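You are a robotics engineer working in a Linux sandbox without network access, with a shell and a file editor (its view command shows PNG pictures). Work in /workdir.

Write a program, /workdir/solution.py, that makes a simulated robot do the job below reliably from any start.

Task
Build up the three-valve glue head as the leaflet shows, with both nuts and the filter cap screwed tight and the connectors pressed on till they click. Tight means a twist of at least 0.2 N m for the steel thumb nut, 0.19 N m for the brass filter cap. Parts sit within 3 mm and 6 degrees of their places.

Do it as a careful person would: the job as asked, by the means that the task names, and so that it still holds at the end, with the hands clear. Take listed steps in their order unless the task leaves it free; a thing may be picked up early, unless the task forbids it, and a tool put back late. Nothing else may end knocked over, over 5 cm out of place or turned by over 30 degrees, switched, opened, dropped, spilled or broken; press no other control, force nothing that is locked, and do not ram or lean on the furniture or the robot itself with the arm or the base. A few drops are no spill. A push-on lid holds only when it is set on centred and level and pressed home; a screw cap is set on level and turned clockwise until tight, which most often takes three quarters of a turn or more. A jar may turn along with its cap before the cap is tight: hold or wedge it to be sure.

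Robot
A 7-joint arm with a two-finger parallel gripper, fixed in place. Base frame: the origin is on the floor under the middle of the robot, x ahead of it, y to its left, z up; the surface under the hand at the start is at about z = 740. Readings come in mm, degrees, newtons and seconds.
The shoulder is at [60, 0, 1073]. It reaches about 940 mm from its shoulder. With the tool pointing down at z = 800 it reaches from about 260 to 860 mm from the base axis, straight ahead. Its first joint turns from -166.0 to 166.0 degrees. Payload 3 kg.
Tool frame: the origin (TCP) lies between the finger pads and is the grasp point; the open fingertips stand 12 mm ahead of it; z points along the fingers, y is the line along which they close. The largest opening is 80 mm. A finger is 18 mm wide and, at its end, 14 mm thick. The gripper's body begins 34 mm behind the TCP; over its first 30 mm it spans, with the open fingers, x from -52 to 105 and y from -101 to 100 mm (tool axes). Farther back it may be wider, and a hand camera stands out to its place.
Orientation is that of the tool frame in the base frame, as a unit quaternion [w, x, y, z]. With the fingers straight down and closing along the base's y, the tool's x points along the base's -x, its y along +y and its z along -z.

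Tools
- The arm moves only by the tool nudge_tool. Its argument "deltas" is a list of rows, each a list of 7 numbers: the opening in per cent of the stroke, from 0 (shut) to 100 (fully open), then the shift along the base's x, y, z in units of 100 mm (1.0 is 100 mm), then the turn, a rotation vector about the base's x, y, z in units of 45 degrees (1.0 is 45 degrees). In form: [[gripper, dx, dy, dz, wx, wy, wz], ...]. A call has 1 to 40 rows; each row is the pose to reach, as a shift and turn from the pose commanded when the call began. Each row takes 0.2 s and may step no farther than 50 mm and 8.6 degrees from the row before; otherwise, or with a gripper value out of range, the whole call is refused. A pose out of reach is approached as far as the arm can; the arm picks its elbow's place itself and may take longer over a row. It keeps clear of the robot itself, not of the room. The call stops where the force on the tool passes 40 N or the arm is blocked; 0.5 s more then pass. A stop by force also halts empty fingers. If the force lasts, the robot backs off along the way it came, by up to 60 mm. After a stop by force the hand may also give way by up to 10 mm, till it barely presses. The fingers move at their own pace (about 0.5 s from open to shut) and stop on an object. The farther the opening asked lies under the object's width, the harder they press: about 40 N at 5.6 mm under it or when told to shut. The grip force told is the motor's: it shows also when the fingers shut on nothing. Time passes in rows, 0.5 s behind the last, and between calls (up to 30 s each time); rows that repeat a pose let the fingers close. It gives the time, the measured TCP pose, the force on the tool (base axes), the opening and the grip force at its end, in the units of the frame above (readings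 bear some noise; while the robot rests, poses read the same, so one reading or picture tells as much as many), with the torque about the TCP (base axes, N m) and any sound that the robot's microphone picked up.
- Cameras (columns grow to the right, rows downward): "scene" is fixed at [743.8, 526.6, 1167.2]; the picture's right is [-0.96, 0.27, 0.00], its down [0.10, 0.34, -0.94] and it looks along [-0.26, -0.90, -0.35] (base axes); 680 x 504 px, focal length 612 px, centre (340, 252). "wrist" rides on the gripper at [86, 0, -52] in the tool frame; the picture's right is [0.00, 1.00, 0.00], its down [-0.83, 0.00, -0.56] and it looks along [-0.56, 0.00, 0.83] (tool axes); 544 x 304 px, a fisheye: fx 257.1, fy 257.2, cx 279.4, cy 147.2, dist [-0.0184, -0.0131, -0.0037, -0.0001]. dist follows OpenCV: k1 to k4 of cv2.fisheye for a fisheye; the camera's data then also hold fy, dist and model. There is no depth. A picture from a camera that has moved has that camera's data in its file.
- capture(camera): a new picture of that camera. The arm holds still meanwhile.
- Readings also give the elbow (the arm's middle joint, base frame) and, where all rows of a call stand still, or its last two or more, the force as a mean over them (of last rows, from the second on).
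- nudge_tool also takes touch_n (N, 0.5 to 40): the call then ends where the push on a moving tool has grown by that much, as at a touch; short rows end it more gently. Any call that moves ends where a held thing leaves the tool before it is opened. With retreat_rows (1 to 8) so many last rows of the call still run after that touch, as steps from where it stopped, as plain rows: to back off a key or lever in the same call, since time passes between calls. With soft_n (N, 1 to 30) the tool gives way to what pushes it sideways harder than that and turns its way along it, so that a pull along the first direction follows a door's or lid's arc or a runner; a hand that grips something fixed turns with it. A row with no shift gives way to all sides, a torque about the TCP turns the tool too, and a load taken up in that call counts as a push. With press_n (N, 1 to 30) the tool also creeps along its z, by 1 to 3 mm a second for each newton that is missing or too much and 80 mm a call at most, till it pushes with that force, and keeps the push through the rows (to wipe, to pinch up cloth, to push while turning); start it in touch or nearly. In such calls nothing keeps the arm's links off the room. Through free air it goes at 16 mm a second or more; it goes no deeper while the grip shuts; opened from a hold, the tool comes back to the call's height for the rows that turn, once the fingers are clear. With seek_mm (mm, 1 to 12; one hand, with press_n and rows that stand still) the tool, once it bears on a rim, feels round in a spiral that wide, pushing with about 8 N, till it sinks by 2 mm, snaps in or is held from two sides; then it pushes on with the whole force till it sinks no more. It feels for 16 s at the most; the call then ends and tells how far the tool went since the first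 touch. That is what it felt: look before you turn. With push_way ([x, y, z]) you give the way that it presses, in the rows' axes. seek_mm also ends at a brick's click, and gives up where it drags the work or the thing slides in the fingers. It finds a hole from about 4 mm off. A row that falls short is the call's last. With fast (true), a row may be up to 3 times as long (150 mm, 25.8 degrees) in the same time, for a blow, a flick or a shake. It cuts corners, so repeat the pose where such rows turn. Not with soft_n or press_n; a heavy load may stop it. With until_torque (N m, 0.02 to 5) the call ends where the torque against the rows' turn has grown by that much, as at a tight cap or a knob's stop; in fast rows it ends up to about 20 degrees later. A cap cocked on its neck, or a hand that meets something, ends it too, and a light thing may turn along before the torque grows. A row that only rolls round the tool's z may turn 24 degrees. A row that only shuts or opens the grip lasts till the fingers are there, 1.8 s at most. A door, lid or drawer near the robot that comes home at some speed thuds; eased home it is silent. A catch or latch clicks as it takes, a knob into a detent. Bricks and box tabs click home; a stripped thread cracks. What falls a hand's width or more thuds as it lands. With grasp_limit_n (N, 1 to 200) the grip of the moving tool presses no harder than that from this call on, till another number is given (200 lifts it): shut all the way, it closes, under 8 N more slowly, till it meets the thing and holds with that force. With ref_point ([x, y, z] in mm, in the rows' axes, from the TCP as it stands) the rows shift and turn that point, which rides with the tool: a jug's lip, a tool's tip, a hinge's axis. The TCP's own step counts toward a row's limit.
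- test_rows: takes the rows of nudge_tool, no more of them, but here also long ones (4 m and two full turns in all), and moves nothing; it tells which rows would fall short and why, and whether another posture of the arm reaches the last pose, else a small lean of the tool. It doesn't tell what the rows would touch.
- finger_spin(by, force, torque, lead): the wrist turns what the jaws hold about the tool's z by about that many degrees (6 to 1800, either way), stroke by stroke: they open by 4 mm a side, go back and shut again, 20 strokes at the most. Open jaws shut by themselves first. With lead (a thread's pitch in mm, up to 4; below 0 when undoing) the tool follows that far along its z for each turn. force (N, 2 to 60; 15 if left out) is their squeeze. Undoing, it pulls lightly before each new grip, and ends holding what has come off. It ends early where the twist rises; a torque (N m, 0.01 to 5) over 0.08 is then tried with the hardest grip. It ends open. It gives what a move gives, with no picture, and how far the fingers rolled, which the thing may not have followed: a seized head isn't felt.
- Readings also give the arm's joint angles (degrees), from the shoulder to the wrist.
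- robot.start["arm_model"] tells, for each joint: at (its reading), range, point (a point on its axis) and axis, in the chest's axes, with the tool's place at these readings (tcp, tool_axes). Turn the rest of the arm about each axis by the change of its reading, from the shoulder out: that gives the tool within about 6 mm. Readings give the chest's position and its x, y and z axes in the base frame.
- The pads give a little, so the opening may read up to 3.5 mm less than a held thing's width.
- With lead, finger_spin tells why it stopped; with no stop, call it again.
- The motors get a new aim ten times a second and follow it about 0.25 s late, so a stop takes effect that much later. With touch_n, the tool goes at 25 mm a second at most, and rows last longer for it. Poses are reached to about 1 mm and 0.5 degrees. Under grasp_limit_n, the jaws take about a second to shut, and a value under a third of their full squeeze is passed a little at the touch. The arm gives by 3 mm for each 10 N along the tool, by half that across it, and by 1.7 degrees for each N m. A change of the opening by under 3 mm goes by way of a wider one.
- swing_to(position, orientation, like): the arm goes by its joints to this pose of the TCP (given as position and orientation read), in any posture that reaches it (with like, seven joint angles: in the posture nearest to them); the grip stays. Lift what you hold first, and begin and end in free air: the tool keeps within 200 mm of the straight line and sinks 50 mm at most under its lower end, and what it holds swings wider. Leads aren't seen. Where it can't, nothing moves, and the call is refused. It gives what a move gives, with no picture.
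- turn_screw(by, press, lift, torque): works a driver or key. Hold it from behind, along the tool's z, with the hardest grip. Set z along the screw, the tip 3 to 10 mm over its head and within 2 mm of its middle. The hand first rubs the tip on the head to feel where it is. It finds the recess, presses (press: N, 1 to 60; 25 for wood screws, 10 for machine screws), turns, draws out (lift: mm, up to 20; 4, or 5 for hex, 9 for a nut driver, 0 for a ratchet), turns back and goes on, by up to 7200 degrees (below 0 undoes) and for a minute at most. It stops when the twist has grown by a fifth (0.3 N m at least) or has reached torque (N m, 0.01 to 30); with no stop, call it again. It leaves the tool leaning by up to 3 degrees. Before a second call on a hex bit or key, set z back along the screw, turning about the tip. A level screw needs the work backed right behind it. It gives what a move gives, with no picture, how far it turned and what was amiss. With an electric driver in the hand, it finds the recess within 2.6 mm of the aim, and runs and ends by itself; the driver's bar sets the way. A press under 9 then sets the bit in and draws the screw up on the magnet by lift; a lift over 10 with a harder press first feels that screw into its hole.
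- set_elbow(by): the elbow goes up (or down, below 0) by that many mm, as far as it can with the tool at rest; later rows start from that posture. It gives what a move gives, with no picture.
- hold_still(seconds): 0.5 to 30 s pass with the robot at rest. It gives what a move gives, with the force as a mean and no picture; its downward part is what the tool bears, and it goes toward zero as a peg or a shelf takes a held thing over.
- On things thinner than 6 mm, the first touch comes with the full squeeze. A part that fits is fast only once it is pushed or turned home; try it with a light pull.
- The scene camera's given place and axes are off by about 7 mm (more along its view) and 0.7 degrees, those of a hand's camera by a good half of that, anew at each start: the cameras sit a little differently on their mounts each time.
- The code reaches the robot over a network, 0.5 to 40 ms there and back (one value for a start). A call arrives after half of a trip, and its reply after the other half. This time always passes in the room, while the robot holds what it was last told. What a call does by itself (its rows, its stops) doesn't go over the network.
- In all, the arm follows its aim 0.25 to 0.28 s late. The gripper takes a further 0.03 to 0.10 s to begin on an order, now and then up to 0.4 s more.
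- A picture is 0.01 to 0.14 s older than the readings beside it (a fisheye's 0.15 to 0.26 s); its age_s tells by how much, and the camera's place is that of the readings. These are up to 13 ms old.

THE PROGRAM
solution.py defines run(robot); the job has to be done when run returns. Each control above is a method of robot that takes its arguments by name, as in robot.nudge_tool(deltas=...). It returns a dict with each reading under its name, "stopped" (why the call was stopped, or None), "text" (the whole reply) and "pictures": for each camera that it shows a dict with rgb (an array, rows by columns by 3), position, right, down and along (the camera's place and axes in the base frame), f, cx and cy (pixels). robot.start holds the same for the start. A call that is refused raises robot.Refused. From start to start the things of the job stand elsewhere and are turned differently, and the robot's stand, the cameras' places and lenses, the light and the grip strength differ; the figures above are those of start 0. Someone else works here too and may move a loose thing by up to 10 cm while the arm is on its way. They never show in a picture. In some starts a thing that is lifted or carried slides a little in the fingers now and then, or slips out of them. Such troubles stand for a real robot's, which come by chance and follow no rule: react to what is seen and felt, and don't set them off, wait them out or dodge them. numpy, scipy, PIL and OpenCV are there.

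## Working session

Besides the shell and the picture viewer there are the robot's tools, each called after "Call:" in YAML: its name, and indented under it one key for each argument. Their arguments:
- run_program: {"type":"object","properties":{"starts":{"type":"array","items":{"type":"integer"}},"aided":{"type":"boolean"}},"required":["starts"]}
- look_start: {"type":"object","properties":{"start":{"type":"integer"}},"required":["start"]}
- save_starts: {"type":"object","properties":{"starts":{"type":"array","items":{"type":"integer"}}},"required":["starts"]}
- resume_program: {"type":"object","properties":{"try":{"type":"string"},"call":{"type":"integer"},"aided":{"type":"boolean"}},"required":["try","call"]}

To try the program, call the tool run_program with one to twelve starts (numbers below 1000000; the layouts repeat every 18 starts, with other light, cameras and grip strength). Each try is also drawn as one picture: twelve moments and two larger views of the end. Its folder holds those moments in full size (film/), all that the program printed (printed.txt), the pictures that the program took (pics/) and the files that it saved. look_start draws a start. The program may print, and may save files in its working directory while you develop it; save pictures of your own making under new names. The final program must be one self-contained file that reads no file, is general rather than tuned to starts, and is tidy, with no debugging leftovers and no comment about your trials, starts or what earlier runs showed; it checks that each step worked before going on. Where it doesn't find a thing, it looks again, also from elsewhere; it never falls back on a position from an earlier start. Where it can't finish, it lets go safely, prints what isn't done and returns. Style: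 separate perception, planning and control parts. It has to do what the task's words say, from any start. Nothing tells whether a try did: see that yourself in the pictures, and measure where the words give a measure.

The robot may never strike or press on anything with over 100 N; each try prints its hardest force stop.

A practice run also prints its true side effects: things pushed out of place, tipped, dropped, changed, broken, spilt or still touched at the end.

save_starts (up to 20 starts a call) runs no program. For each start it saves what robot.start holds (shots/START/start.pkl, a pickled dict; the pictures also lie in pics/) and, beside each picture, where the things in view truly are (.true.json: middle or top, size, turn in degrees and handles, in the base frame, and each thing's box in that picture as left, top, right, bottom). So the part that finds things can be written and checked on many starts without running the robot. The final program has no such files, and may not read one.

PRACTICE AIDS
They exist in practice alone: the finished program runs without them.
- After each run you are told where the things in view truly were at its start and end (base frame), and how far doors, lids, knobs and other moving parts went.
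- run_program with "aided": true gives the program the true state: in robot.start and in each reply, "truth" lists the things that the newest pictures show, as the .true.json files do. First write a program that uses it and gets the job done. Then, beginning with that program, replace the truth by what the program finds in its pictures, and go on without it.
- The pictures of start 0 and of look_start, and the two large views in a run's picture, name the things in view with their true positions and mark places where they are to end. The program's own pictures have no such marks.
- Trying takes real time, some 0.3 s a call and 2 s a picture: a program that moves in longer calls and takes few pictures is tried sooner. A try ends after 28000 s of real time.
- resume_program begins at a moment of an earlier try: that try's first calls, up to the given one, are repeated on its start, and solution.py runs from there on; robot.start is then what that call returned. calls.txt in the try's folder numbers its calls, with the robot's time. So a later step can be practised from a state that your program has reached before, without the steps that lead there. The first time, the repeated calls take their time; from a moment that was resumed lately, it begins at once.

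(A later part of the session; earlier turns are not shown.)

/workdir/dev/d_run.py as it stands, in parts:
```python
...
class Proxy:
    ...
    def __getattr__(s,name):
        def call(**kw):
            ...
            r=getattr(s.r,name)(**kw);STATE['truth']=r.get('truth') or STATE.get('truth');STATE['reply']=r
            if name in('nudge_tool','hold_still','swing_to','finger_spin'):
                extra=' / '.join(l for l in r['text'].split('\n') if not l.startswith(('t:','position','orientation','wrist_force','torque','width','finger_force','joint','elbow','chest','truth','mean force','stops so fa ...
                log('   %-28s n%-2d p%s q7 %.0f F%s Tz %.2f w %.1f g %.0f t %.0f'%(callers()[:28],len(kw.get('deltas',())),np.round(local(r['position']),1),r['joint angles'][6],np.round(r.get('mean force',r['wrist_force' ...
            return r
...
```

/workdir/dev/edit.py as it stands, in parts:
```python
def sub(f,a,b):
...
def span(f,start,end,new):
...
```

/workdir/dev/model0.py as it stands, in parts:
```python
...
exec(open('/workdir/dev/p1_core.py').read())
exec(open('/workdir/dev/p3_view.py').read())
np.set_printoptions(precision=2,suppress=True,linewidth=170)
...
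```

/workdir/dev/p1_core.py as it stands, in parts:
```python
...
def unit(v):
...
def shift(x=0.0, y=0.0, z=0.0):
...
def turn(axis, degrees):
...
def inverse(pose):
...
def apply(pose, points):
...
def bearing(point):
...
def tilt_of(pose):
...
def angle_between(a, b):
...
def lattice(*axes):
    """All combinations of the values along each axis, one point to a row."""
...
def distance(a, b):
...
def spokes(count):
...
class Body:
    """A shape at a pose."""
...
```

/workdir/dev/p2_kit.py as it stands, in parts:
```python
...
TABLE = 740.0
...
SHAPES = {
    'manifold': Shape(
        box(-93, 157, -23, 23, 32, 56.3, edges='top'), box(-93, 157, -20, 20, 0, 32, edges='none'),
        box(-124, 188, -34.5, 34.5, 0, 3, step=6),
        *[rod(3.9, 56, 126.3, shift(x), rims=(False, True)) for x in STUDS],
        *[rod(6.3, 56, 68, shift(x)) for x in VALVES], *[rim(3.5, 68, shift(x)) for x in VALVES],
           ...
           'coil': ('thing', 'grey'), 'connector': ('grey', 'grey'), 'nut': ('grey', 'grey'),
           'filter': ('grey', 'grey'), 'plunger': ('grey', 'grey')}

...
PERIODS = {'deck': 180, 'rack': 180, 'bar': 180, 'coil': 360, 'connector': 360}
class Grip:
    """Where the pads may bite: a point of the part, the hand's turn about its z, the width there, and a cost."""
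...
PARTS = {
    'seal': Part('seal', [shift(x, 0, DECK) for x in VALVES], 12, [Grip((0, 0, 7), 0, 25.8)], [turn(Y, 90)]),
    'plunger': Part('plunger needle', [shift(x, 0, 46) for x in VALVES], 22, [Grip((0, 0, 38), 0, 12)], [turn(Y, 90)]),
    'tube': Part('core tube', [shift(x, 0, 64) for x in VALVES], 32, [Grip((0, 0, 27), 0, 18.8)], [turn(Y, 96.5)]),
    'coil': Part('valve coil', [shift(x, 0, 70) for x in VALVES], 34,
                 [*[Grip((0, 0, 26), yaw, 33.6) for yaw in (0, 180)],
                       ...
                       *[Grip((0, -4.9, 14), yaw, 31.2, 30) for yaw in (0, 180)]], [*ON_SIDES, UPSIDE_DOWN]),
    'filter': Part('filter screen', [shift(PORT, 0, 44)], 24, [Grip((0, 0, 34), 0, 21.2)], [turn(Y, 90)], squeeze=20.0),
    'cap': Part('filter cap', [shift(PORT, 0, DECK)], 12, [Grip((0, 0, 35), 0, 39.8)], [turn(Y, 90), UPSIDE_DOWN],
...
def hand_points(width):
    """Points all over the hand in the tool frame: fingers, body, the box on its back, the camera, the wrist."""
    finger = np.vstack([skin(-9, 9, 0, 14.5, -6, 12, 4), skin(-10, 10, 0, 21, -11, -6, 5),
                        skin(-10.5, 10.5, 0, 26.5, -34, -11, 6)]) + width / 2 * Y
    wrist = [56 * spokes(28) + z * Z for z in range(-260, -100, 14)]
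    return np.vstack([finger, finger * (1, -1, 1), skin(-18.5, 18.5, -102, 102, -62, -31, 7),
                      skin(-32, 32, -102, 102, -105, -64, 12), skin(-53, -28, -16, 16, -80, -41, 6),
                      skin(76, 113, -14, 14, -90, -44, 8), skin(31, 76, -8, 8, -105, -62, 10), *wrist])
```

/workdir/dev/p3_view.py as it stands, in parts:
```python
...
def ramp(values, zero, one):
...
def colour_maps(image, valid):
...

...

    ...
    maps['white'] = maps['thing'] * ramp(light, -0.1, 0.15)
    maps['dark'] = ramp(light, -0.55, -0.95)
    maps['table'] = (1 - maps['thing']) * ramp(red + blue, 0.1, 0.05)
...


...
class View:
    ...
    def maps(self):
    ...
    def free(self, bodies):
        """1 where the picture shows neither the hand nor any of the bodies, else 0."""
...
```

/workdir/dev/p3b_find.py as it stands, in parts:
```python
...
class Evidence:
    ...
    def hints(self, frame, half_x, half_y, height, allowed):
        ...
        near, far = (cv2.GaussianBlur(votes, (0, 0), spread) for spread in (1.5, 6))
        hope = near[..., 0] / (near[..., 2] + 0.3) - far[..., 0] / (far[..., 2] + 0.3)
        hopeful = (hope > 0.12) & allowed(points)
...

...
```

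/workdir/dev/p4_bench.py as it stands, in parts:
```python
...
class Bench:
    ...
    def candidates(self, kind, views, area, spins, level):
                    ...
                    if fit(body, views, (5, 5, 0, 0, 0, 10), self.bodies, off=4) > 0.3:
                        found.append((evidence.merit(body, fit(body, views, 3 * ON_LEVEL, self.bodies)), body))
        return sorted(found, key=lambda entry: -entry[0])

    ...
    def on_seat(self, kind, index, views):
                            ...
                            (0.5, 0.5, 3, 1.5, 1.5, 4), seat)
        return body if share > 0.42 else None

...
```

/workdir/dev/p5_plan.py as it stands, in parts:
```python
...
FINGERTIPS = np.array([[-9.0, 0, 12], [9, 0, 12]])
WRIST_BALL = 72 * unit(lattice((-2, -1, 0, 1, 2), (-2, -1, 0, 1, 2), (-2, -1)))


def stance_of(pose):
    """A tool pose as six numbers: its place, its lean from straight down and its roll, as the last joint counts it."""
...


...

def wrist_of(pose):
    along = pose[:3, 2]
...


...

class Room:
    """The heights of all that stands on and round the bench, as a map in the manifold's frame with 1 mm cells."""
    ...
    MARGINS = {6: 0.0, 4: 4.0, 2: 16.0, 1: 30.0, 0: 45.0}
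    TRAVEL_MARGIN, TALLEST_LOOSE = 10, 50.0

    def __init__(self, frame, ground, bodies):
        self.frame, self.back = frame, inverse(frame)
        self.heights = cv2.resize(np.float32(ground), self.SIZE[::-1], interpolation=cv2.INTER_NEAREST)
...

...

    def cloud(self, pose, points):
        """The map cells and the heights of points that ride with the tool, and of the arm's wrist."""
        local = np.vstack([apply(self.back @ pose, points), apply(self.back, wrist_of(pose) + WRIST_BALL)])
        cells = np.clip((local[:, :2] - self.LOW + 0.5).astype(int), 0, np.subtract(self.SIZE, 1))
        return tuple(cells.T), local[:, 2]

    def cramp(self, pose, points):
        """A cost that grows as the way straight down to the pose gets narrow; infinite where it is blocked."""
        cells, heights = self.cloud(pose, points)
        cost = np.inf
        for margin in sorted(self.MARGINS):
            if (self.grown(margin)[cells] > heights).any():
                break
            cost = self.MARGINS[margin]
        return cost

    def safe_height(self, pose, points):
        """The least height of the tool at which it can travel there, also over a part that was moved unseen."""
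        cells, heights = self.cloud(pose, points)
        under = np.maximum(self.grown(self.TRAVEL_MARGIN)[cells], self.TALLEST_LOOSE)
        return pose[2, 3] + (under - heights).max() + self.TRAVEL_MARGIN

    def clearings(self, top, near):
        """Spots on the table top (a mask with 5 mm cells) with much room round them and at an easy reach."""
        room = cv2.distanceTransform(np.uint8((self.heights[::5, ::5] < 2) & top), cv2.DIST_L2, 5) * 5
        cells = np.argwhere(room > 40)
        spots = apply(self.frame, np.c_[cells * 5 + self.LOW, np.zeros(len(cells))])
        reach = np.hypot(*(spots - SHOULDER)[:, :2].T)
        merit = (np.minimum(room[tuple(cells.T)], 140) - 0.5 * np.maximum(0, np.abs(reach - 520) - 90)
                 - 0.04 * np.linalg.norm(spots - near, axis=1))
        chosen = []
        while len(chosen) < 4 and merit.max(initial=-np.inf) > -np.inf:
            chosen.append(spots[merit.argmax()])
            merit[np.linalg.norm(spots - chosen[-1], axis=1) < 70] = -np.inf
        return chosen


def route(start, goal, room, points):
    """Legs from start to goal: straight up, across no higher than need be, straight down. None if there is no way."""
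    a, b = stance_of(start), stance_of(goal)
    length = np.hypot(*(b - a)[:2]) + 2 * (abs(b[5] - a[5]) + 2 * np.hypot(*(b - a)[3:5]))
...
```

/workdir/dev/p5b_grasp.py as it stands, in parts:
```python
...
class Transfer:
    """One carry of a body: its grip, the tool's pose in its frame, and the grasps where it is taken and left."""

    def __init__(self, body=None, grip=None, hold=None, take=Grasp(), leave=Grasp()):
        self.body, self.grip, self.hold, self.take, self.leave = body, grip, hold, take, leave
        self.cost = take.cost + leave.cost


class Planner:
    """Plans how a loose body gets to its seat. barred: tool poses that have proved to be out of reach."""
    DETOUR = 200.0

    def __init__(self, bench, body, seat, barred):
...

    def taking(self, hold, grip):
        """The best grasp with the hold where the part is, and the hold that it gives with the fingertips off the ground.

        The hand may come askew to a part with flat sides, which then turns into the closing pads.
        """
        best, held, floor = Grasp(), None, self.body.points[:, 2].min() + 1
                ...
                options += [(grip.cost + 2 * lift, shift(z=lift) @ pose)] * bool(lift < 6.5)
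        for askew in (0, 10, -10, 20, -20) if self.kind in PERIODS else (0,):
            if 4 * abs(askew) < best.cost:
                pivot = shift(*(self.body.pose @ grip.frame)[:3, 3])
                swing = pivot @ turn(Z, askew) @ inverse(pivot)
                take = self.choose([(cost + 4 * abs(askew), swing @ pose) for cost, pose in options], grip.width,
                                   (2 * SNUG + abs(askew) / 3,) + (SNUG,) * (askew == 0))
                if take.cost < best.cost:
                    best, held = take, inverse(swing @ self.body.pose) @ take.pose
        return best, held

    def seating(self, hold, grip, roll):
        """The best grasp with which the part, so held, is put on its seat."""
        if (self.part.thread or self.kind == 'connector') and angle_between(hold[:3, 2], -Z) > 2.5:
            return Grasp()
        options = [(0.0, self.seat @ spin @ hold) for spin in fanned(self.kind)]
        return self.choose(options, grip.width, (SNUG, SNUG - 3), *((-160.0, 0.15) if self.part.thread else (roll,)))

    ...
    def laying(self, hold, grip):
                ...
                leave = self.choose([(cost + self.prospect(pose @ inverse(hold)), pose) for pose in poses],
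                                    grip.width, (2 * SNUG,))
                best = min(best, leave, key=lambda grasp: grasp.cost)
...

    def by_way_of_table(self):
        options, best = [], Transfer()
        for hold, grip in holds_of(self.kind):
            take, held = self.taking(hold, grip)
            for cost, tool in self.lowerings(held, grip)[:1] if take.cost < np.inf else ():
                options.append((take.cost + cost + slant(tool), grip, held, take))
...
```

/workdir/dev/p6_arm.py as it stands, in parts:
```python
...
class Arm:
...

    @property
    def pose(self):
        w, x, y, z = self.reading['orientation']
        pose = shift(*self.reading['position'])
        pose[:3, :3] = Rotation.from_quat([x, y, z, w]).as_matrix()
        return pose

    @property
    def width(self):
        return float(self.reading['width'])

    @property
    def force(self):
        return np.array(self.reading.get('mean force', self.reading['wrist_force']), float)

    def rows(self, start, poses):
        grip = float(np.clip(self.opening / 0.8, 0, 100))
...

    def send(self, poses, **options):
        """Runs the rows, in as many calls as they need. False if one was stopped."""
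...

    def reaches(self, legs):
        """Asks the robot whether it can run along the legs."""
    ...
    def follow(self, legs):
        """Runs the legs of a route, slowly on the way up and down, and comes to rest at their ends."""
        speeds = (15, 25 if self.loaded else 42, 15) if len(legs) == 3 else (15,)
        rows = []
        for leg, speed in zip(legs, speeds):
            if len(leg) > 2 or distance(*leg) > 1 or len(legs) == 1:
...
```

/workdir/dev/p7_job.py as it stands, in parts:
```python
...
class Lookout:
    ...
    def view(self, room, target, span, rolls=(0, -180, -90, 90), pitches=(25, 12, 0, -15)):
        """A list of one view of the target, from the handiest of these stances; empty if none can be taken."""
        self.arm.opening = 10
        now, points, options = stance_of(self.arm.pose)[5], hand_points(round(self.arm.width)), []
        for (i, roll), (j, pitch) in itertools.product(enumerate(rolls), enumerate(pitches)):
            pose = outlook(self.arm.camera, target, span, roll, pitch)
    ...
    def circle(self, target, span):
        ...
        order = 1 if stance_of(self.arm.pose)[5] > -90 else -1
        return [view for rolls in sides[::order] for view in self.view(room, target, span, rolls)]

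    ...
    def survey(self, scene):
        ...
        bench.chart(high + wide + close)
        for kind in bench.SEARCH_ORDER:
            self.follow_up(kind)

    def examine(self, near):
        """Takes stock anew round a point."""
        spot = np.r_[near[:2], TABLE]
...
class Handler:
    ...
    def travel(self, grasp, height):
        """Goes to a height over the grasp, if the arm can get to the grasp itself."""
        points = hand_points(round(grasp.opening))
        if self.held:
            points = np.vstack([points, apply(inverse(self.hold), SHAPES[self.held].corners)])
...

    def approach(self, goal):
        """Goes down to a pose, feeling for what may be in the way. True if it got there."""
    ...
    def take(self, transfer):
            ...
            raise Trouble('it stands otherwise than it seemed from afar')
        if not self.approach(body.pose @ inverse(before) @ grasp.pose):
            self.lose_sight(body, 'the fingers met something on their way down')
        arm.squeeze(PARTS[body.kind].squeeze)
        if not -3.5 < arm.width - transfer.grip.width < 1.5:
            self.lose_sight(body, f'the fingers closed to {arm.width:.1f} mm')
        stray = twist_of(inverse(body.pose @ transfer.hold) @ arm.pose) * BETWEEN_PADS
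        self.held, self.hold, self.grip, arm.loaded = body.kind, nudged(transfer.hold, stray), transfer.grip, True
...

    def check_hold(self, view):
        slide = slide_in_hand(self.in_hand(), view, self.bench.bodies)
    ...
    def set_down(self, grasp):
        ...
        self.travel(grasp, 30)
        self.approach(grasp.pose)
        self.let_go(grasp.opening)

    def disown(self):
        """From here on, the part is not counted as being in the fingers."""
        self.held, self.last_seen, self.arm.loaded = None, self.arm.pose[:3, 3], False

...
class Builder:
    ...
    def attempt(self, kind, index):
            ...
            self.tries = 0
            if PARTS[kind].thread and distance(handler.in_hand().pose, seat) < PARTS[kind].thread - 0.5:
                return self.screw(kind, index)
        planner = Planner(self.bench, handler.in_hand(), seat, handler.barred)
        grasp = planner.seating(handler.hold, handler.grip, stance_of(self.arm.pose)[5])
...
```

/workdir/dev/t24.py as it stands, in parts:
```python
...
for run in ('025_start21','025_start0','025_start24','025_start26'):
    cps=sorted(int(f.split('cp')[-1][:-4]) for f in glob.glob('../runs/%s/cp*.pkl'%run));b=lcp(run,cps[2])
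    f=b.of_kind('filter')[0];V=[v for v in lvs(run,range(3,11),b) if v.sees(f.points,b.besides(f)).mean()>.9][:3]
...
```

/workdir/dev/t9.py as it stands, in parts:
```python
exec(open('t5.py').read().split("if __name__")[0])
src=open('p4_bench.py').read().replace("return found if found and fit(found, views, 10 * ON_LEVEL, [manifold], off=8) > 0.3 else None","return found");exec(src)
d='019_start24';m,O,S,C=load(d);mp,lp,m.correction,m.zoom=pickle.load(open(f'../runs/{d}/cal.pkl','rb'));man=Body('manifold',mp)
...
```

View /workdir/view/m.png

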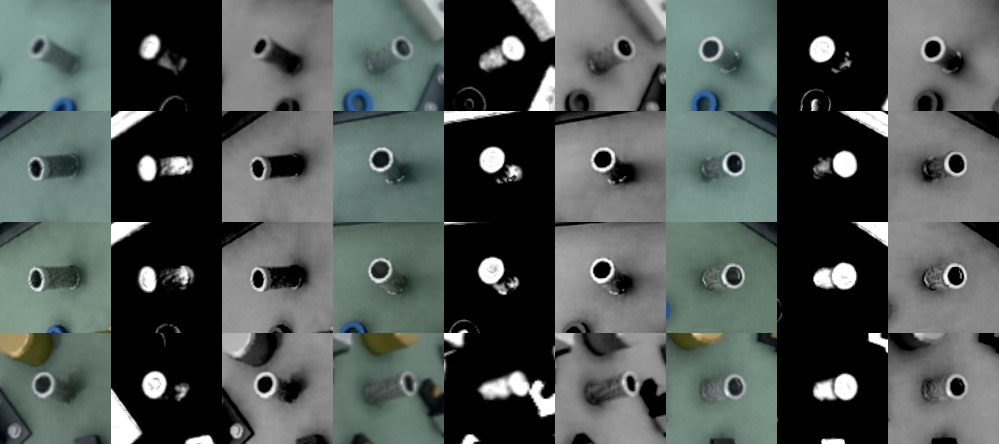

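```bash
cd /workdir/dev; cat > e1.py <<'E'
from edit import *
sub('p3_view.py',"""    maps['dark'] =""","""    maps['steel'] = np.maximum(maps['grey'], ramp(light, -0.2, -0.45) * (1 - maps['thing']))
    maps['dark'] =""")
sub('p2_kit.py',"'filter': ('grey', 'grey'), 'plunger': ('grey', 'grey')}","'filter': ('steel', 'grey'), 'plunger': ('steel', 'grey')}")
sub('p3b_find.py',"- far[..., 0] / (far[..., 2] + 0.3)","- 1.6 * far[..., 0] / (far[..., 2] + 0.3)")
sub('p2_kit.py',"fingers, body, the box on its back, the camera, the wrist.","fingers, body, the box on its back, the camera and its arm.")
sub('p2_kit.py',"""    wrist = [56 * spokes(28) + z * Z for z in range(-260, -100, 14)]
""","")
sub('p2_kit.py',"-62, 10), *wrist])","-62, 10)])")

span('p5_plan.py',"WRIST_BALL =","def stance_of",'''
# The arm's outer links as balls: how far each lies along the forearm and along the sixth joint's axis from the wrist.
BALL_RADIUS = 53.0
FOREARM_BALLS = np.array([(0, -3), (0, 40), (0, 80), (60, 0), (60, 65), (120, 0), (120, 50), (180, 15), (240, 0)])


''')
span('p5_plan.py',"def wrist_of","class Room",'''class Posture:
    """The arm at a tool pose with its elbow up; or, given the last joint's reading, as it really stands.

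    stretch: the distance from shoulder to wrist. bend: how much more steeply than the forearm the tool points down.
    """

    def __init__(self, pose, last_joint=None):
        along = pose[:3, 2]
        flange = pose[:3, 3] - WRIST_BACK * along
        ahead = unit(np.cross(along, np.cross(flange - SHOULDER, along)))
        for _ in range(3):
            line = flange - WRIST_ASIDE * ahead - SHOULDER
            stretch, out = np.linalg.norm(line), unit(line * (1, 1, 0))
            dip = np.arccos(np.clip((stretch ** 2 + FOREARM ** 2 - UPPER_ARM ** 2) / (2 * stretch * FOREARM), -1, 1))
            slope, pitch = bearing([line @ out, line[2]]) - np.degrees(dip) - 12, bearing([along @ out, along[2]])
            angle = np.radians(max(slope, pitch + 15))
            forearm = np.cos(angle) * out + np.sin(angle) * Z
            ahead = unit(forearm - (forearm @ along) * along)
        if last_joint is not None:
            ahead = -(pose @ turn(Z, -last_joint))[:3, 0]
        wrist = flange - WRIST_ASIDE * ahead
        self.stretch, self.bend = np.linalg.norm(wrist - SHOULDER), slope - pitch
        self.balls = np.vstack([wrist + FOREARM_BALLS @ [-forearm, np.cross(ahead, along)],
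                                flange + np.outer((0, 40, 80), along)])


def strain(pose):
    """How awkward a tool pose is for the arm: 0 at ease, infinite out of reach."""
    posture, roll = Posture(pose), stance_of(pose)[5]
    stretch, bend, twist = posture.stretch, posture.bend, abs(roll + 45)
    if not (200 < stretch < UPPER_ARM + FOREARM - 1.5 and bend > -15 and ROLL_RANGE[0] < roll < ROLL_RANGE[1]):
        return np.inf
    excess = np.maximum(0, [260 - stretch, stretch - 690, stretch - 706, 15 - bend, twist - 115, twist - 142])
    return float(excess @ (0.5, 0.5, 2, 0.5, 0.25, 1.5))


''')
sub('p5_plan.py',"""    TRAVEL_MARGIN, TALLEST_LOOSE = 10, 50.0
""","""    TRAVEL_MARGIN, TALLEST_LOOSE = 10, 50.0
    ARM_MARGIN, LEAST_ARM_MARGIN = 35.0, 7.0
    BLOCKS = lattice(range(-22, 23), range(-22, 23)).astype(int)
""")
span('p5_plan.py',"    def cloud(","    def clearings",'''    def cloud(self, pose, points):
        """The map cells and the heights of points that ride with the tool."""
        local = apply(self.back @ pose, points)
        cells = np.clip((local[:, :2] - self.LOW + 0.5).astype(int), 0, np.subtract(self.SIZE, 1))
        return tuple(cells.T), local[:, 2]

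    @functools.cached_property
    def coarse(self):
        return self.heights.reshape(self.SIZE[0] // 4, 4, -1, 4).max((1, 3))

    def under(self, balls):
        """For each of the arm's balls and each 4 mm block round it: the level distance and the height over it."""
        local = apply(self.back, balls)
        blocks = ((local[:, None, :2] - self.LOW) // 4).astype(int) + self.BLOCKS
        tops = self.coarse[tuple(np.moveaxis(np.clip(blocks, 0, np.subtract(self.coarse.shape, 1)), 2, 0))]
        return 4 * np.hypot(*self.BLOCKS.T), local[:, 2:] - tops

    def arm_gap(self, balls):
        aside, over = self.under(balls)
        return np.hypot(aside, np.maximum(over, 0)).min() - BALL_RADIUS

    def cramp(self, pose, points):
        """A cost that grows as the way straight down to the pose gets narrow; infinite where it is blocked."""
        cells, heights = self.cloud(pose, points)
        cost = np.inf
        for margin in sorted(self.MARGINS):
            if (self.grown(margin)[cells] > heights).any():
                break
            cost = self.MARGINS[margin]
        gap = self.arm_gap(Posture(pose).balls) if cost < np.inf else 0
        return cost + 2 * max(0.0, self.ARM_MARGIN - gap) if gap > self.LEAST_ARM_MARGIN + 2 else np.inf

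    def safe_height(self, pose, points):
        """The least height of the tool at which it can travel there, also over a part that was moved unseen."""
        cells, heights = self.cloud(pose, points)
        hand = (np.maximum(self.grown(self.TRAVEL_MARGIN)[cells], self.TALLEST_LOOSE) - heights).max()
        aside, over = self.under(Posture(pose).balls)
        dome = (BALL_RADIUS + self.ARM_MARGIN) ** 2 - aside ** 2
        return pose[2, 3] + max(hand + self.TRAVEL_MARGIN, (np.sqrt(dome[dome > 0]) - over[:, dome > 0]).max())

''')

span('p6_arm.py',"    def rows(","    def send",'''    @property
    def joints(self):
        return self.reading['joint angles']

    def rows(self, start, poses):
        """The poses as shifts and turns from start; a turn runs on past half a circle without a jump."""
        grip, rows, last = float(np.clip(self.opening / 0.8, 0, 100)), [], np.zeros(3)
        for move, spin in (gap(start, pose) for pose in poses):
            last = min(spin, spin - 360 * unit(spin), key=lambda choice: np.linalg.norm(choice - last))
            rows.append([grip, *map(float, np.r_[move / 100, last / 45])])
        return rows

''')
sub('p6_arm.py','''    def reaches(self, legs):''','''    def raise_elbow(self):
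        """Brings the elbow back up where it has wandered aside, provided that the wrist is high enough to swing."""
        if abs(self.joints[2]) > 28 and Posture(self.pose, self.joints[6]).balls[0, 2] > TABLE + 270:
            self.reading = self.robot.set_elbow(by=200)

    def reaches(self, legs):''')
sub('p7_job.py',"""        self.arm.opening = 10
        now, points""","""        self.arm.opening = 10
        self.arm.raise_elbow()
        now, points""")
sub('p7_job.py',"""self.view(room, target, span, rolls)]""","""self.view(room, target, span, rolls, (0, 12, -15, 25))]""")
span('p7_job.py',"""        points = hand_points(round(grasp.opening))
        if self.held:""","    def approach",'''        arm, room, points = self.arm, self.bench.room(), hand_points(round(grasp.opening))
        if self.held:
            points = np.vstack([points, apply(inverse(self.hold), SHAPES[self.held].corners)])
        arm.raise_elbow()
        legs = route(arm.pose, shift(z=height) @ grasp.pose, room, points)
        if legs and arm.reaches([*legs, [grasp.pose]]):
            steep = len(legs) == 3 and room.arm_gap(Posture(grasp.pose).balls) < 2 * Room.ARM_MARGIN
            arm.follow(legs[:2] if steep else legs)
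            if room.arm_gap(Posture(grasp.pose, arm.joints[6]).balls) > Room.LEAST_ARM_MARGIN:
                return arm.follow(legs[2:]) if steep else None
        self.barred.append(grasp.pose)
        raise OutOfReach('the hand cannot get there')

''')
sub('p6_arm.py',"speeds = (15, 25 if self.loaded else 42, 15) if len(legs) == 3 else (15,)\n        rows = []\n        for leg, speed in zip(legs, speeds):","rows = []\n        for leg, speed in zip(legs, (15, 25 if self.loaded else 42, 15)):")
sub('d_run.py',"'finger_spin'):","'finger_spin','set_elbow'):")
sub('d_run.py',"q7 %.0f F%s","q3 %.0f q7 %.0f F%s")
sub('d_run.py',"r['joint angles'][6],","r['joint angles'][2],r['joint angles'][6],")
sub('d_run.py',"'stops so far'","'stops so far','hardest press','joints allow'")
E
python3 e1.py; cat edit.py; cat > t25.py <<'E'
__name__='x';exec(open('vw.py').read())
rec=pickle.load(open('../runs/026_start26/rec.pkl','rb'))
print(np.round(sorted([np.linalg.norm(Posture(p).balls[0]-Posture(p,q[6]).balls[0]) for p,q,*_ in rec if abs(q[2])<30])[::-1][:10]))
b=lcp('025_start21',220);v=lv('025_start21',41);print(v.who);room=b.room()
p=v.tool.copy();p[2,3]=TABLE+53.3;print(room.arm_gap(Posture(p,-10).balls),room.arm_gap(Posture(p).balls))
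for t in b.of_kind('tube'):
    t0=time.time();P=Planner(b,t,b.seat('tube',1),[]);r=P.plan();print(np.round(apply(inverse(b.manifold.pose),t.middle)),r.cost,time.time()-t0)
    if r.body: print(stance_of(r.take.pose),r.take.cost,Posture(r.take.pose).stretch,P.room.arm_gap(Posture(r.take.pose).balls))
b=lcp('025_start26',859);room=b.room()
p=pose_of(np.array([494.56,-423.08,TABLE+52,-43.3,25.,-104.23]));print(room.arm_gap(Posture(p,-104).balls),room.arm_gap(Posture(p).balls))
E
python3 t25.py
```

```text
def sub(f,a,b):
    f='/workdir/dev/'+f;s=open(f).read();assert s.count(a)==1,(f,s.count(a),a);open(f,'w').write(s.replace(a,b))
def span(f,start,end,new):
    f='/workdir/dev/'+f;s=open(f).read();assert s.count(start)==1,(f,s.count(start),start);i=s.index(start);j=s.index(end,i) if end else len(s);open(f,'w').write(s[:i]+new+s[j:])
[40. 18. 13. 13. 12. 12. 11. 10. 10.  9.]
seat
29.167303467343473 29.167303467343473
[-58. 198.  26.] 316.5401308738799 2.006568431854248
[506.93 745.26 772.2   29.89  -2.61 -25.96] 97.9215586437777 716.4446294908499 12.380650680542544
[-173.  172.   26.] 333.6694431161363 1.3967955112457275
[ 404.57  809.27  771.6    25.71  -30.65 -153.05] 109.66598574928472 716.8812737738891 11.389424774757757
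-0.6104363060314668 48.019994058765235
```

```bash
cd /workdir/dev; cat > t26.py <<'E'
__name__='x';exec(open('vw.py').read())
import collections
res=collections.defaultdict(list)
def novel_share(b,body,views):
    O,Wt=[],[]
    for v in views:
        pts,ac,off,w=match_edges(v,body,b.bodies,1.5)
        if not len(pts): continue
        px=v.project(pts);old=np.zeros(len(px),bool)
        for o in b.bodies:
            if np.linalg.norm(o.middle-body.middle)>o.shape.radius+60: continue
            p2,a2,_,_=match_edges(v,o,b.bodies,1.5)
            if len(p2):
                d=px[:,None]-v.project(p2);n=np.abs((d*a2).sum(2));old|=((n<1.5)&(np.linalg.norm(d,axis=2)<2.2*v.scale(body.middle))&(np.abs(ac@a2.T)>.85)).any(1)
        O.append(off[~old]);Wt.append(w[~old])
    return agreement(np.concatenate(O),np.concatenate(Wt)) if O else 0
for run in sys.argv[1:]:
    cps=sorted(int(f.split('cp')[-1][:-4]) for f in glob.glob('../runs/%s/cp*.pkl'%run))
    L=open('../runs/%s/log.txt'%run).read().split('\n')
    for l in L:
        if 'view v' in l and 'inspect<' in l and 'circle' not in l:
            call=int(l[1:5]);n=int(l.split('view v')[1][:3]);b=lcp(run,max(c for c in cps if c<call));v=lv(run,n)
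            step=[s for s in STEPS if s not in b.fitted][0];k=STEPS.index(step)
            for label,(kind,i) in (('+',step),('-',STEPS[min(k+1,len(STEPS)-1)])):
                if label=='-' and (kind,i)==step: continue
                seat=b.seat(kind,i)
                if label=='-' and np.linalg.norm((seat-b.seat(*step))[:2,3])>70: continue
                body,share=refit(Body(kind,seat),[v],b.bodies,[shift(z=up)@seat for up in (0,4,8,12)],(0.5,0.5,3,1.5,1.5,4),seat)
                res[kind,label].append('%.2f/%.2f(%+.0f)'%(share,novel_share(b,body,[v]),body.place[2]-seat[2,3]))
                if label=='+': b.enter(body,i)
for k in sorted(res): print(k,*res[k])
E
python3 t26.py 025_start0 025_start21 025_start24 025_start26
```

```text
('bar', '+') 0.79/0.79(-0) 0.81/0.83(-0)
('bar', '-') 0.36/0.25(+13) 0.28/0.18(+15)
('cap', '+') 0.79/0.79(+1)
('cap', '-') 0.12/0.11(-1)
('coil', '+') 0.77/0.79(-0) 0.74/0.75(+0) 0.71/0.73(+0) 0.76/0.77(-0) 0.69/0.71(-0) 0.70/0.73(-1)
('coil', '-') 0.24/0.06(-3) 0.25/0.05(-4) 0.23/0.03(-4) 0.26/0.04(-2)
('connector', '+') 0.65/0.68(-0) 0.60/0.62(+1) 0.61/0.62(+2) 0.69/0.73(+1)
('connector', '-') 0.24/0.23(+2) 0.20/0.20(+1) 0.25/0.19(+11)
('filter', '+') 0.57/0.62(+2)
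('nut', '+') 0.66/0.66(-0) 0.84/0.92(-1) 0.70/0.64(-0) 0.70/0.71(-1) 0.74/0.74(-0) 0.83/0.80(-0) 0.85/0.76(-0)
('nut', '-') 0.28/0.21(+1) 0.38/0.38(+2) 0.18/0.16(+9) 0.32/0.19(+7) 0.19/0.14(+13)
('plunger', '+') 0.73/0.72(-0) 0.66/0.66(+1) 0.66/0.66(-1) 0.54/0.56(+0) 0.54/0.54(+0) 0.70/0.73(+0) 0.77/0.79(+1) 0.74/0.71(+2) 0.71/0.71(+1) 0.69/0.71(+1) 0.70/0.72(-0)
('plunger', '-') 0.42/0.31(+1) 0.38/0.22(-0) 0.35/0.22(-0) 0.29/0.14(+2) 0.38/0.25(-1) 0.40/0.27(-1) 0.35/0.23(+0) 0.32/0.22(-2)
('seal', '+') 0.86/0.88(+0) 0.85/0.86(-0) 0.74/0.77(-0) 0.76/0.78(-0) 0.70/0.73(-0) 0.72/0.73(-0) 0.84/0.86(+0) 0.83/0.87(-0) 0.83/0.85(-0) 0.89/0.90(-0) 0.85/0.90(+0) 0.74/0.75(+0)
('seal', '-') 0.15/0.10(-2) 0.14/0.13(-3) 0.10/0.08(-2) 0.10/0.10(-2) 0.13/0.10(-2) 0.15/0.12(-3) 0.14/0.11(-2) 0.14/0.12(-0)
('tube', '+') 0.75/0.76(+0) 0.77/0.76(+0) 0.80/0.81(+0) 0.63/0.61(-0) 0.73/0.72(+0) 0.72/0.72(-0) 0.71/0.71(-0)
('tube', '-') 0.21/0.12(-9) 0.24/0.18(-5) 0.19/0.13(-6) 0.21/0.12(-5) 0.26/0.20(-6)
```

```bash
cd /workdir/dev; cat > e2.py <<'E'
from edit import *
sub('p4_bench.py',"return body if share > 0.42 else None","return body if share > self.CONVINCING and body.place[2] > seat[2, 3] - 3 else None")
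sub('p4_bench.py',"""                        found.append((evidence.merit(body, fit(body, views, 3 * ON_LEVEL, self.bodies)), body))
""","""                        merit = evidence.merit(body, fit(body, views, 3 * ON_LEVEL, self.bodies))
                        found.append((merit - 0.05 * (tilt_of(body.pose) > 135), body))
""")
sub('p2_kit.py',"[Grip((0, 0, 38), 0, 12)], [turn(Y, 90)]),","[Grip((0, 0, 38), 0, 12), Grip((0, 0, 45), 0, 12, 25)],\n                    [turn(Y, 90)]),")
sub('p2_kit.py',"[Grip((0, 0, 27), 0, 18.8)], [turn(Y, 96.5)]),","[Grip((0, 0, 27), 0, 18.8), Grip((0, 0, 34), 0, 18.8, 25)],\n                 [turn(Y, 96.5)]),")
sub('p2_kit.py',"24, [Grip((0, 0, 34), 0, 21.2)], [turn(Y, 90)], squeeze=20.0),","24, [Grip((0, 0, 34), 0, 21.2), Grip((0, 0, 42), 0, 21.2, 25)],\n                   [turn(Y, 90)], squeeze=20.0),")

sub('p5b_grasp.py','''    """One carry of a body: its grip, the tool's pose in its frame, and the grasps where it is taken and left."""

    def __init__(self, body=None, grip=None, hold=None, take=Grasp(), leave=Grasp()):
        self.body, self.grip, self.hold, self.take, self.leave = body, grip, hold, take, leave
        self.cost = take.cost + leave.cost
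''','''    """One carry of a body: its grip, the tool's pose in its frame, and the grasps where it is taken and left."""

    def __init__(self, body=None, grip=None, hold=None, take=Grasp(), leave=Grasp()):
        self.body, self.grip, self.hold, self.take, self.leave = body, grip, hold, take, leave
        self.cost = take.cost + leave.cost


def skew_of(kind, grip, hold):
    """By how much the pads are out of square with the part's flat sides."""
    return angle_between(grip.frame[:3, 1], hold[:3, 1]) if kind in PERIODS else 0.0
''')
sub('p5b_grasp.py','''    def taking(self, hold, grip):
        """The best grasp with the hold where the part is, and the hold that it gives with the fingertips off the ground.

        The hand may come askew to a part with flat sides, which then turns into the closing pads.
        """''','''    def taking(self, hold, grip, skews=(0,)):
        """The best grasp with the hold where the part is, and the hold that it gives with the fingertips off the ground.

        skews: by how much the hand may come askew to a part with flat sides, to take it by its corners.
        """''')
span('p5b_grasp.py',"        for askew in (0, 10","        return best, held",'''        pivot = shift(*(self.body.pose @ grip.frame)[:3, 3])
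        for skew in skews:
            if 4 * abs(skew) < best.cost:
                swing = pivot @ turn(Z, skew) @ inverse(pivot)
                take = self.choose([(cost + 4 * abs(skew), swing @ pose) for cost, pose in options], grip.width,
                                   (2 * SNUG + abs(skew) / 3,) + (SNUG,) * (skew == 0))
                if take.cost < best.cost:
                    best, held = take, inverse(self.body.pose) @ take.pose
''')
sub('p5b_grasp.py',"""        if (self.part.thread or self.kind == 'connector') and angle_between(hold[:3, 2], -Z) > 2.5:
            return Grasp()
""","""        pressed = self.part.thread or self.kind == 'connector'
        if skew_of(self.kind, grip, hold) > 5 or pressed and angle_between(hold[:3, 2], -Z) > 2.5:
            return Grasp()
""")
sub('p5b_grasp.py',"""        options, best = [], Transfer()
        for hold, grip in holds_of(self.kind):
            take, held = self.taking(hold, grip)
""","""        options, best = [], Transfer()
        for hold, grip in holds_of(self.kind):
            take, held = self.taking(hold, grip, (0, 10, -10, 20, -20) if self.kind in PERIODS else (0,))
""")
sub('p5b_grasp.py',"""                                    grip.width, (2 * SNUG,))""","""                                    grip.width, (2 * SNUG + skew_of(self.kind, grip, hold) / 3,))""")

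sub('p7_job.py',"""        for kind in bench.SEARCH_ORDER:
            self.follow_up(kind)
""","""        for kind in bench.SEARCH_ORDER:
            self.follow_up(kind)
        for kind in [kind for kind in PARTS if bench.missing(kind)][:1]:
            self.look_for(kind, None)
""")
sub('p7_job.py',"""        if not self.approach(body.pose @ inverse(before) @ grasp.pose):
            self.lose_sight(body, 'the fingers met something on their way down')
        arm.squeeze(PARTS[body.kind].squeeze)
        if not -3.5 < arm.width - transfer.grip.width < 1.5:
""","""        if not self.approach(body.pose @ inverse(before) @ grasp.pose):
            self.barred.append(grasp.pose)
            self.lose_sight(body, 'the fingers met something on their way down')
        arm.squeeze(PARTS[body.kind].squeeze)
        if not -3.5 < arm.width - transfer.grip.width < 1.5 + 0.7 * skew_of(body.kind, transfer.grip, transfer.hold):
""")
sub('p7_job.py','''    def check_hold(''','''    def lift(self):
        """Tries with a light pull whether the part comes free."""
        return self.arm.rise(10, step=5, touch_n=15)

    def check_hold(''')
sub('p7_job.py',"""        self.approach(grasp.pose)
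        self.let_go(grasp.opening)
""","""        self.approach(grasp.pose)
        if self.arm.pose[2, 3] > grasp.pose[2, 3] + 12:
            self.barred.append(grasp.pose)
            raise Trouble('something is in the way where it was to be put down')
        self.let_go(grasp.opening)
""")
sub('p7_job.py',"""            if PARTS[kind].thread and distance(handler.in_hand().pose, seat) < PARTS[kind].thread - 0.5:
                return self.screw(kind, index)
""","""            if not handler.lift():
                if PARTS[kind].thread and distance(handler.in_hand().pose, seat) < PARTS[kind].thread + 5:
                    return self.screw(kind, index)
                handler.disown()
                raise Trouble('what the fingers hold does not come free')
""")
E
python3 e2.py; python3 -c "exec(open('d_run.py').read())"; rm -f log.txt; python3 t25.py | tail -6; cat > t27.py <<'E'
__name__='x';exec(open('vw.py').read())
for run in sys.argv[1:]:
    cps=sorted(int(f.split('cp')[-1][:-4]) for f in glob.glob('../runs/%s/cp*.pkl'%run));b=lcp(run,cps[0]);b.suspects={};n0=len(b.loose);b.loose=[]
    V=[];n=1
    while 1:
        v=lv(run,n);n+=1
        if 'overview' in v.who: continue
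        if 'survey' not in v.who: break
        v.mount.correction,v.mount.zoom=b.mount;V.append(v)
    t=time.time();old=b.candidates;out=[]
    def c(kind,*a):
        r=old(kind,*a);out.append(kind+' '+' '.join('%.2f'%m for m,_ in r[:4]));return r
    b.candidates=c;b.search(V,(b.manifold.pose,540,340));print(run,n0,len(b.loose),'%.0fs'%(time.time()-t),' | '.join(out))
E
python3 t27.py 025_start0 025_start21 025_start24 025_start26
```

```text
29.167303467343473 29.167303467343473
[-58. 198.  26.] 164.00658322523952 2.3007216453552246
[506.32 745.87 779.44  23.49  -8.55 -10.9 ] 102.93195283653031 717.6281672312073 22.580695077007874
[-173.  172.   26.] 333.6694431161363 2.996398448944092
[ 404.57  809.27  771.6    25.71  -30.65 -153.05] 109.66598574928472 716.8812737738891 11.389424774757757
-0.6104363060314668 48.019994058765235
025_start0 21 21 39s bar 0.95 0.68 0.66 0.57 | cap 0.95 | tube 0.88 0.87 0.87 | seal 0.90 0.85 0.82 | rack 0.65 0.50 0.48 0.43 | coil 0.78 0.65 0.65 0.64 | connector 0.68 0.67 0.66 0.64 | nut 0.78 0.72 0.10 | filter 0.81
025_start21 20 21 38s bar 0.77 0.53 0.51 0.44 | cap 0.72 0.72 | tube 0.79 0.73 0.72 | seal 0.78 0.75 0.74 | rack 0.59 0.53 0.40 0.39 | coil 0.64 0.56 0.56 0.55 | connector 0.56 0.56 0.56 0.46 | nut 0.58 0.57 0.16 | filter 0.57
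025_start24 21 21 39s bar 0.94 0.94 0.94 0.67 | cap 0.89 | tube 0.93 0.93 0.92 | seal 0.92 0.90 0.87 | rack 0.80 0.80 0.60 0.51 | coil 0.83 0.83 0.77 0.77 | connector 0.84 0.83 0.74 0.70 | nut 0.74 0.71 0.19 | filter 0.79 0.23
025_start26 21 21 39s bar 0.90 0.90 0.62 0.62 | cap 0.81 0.26 | tube 0.89 0.89 0.69 | seal 0.89 0.84 0.80 | rack 0.71 0.69 0.48 0.47 | coil 0.71 0.71 0.68 0.68 | connector 0.65 0.65 0.65 0.62 | nut 0.67 0.63 | filter 0.65
```

```bash
cd /workdir; echo "exec(open('/workdir/dev/d_run.py').read())" > solution.py
```

```text
(no output)
```

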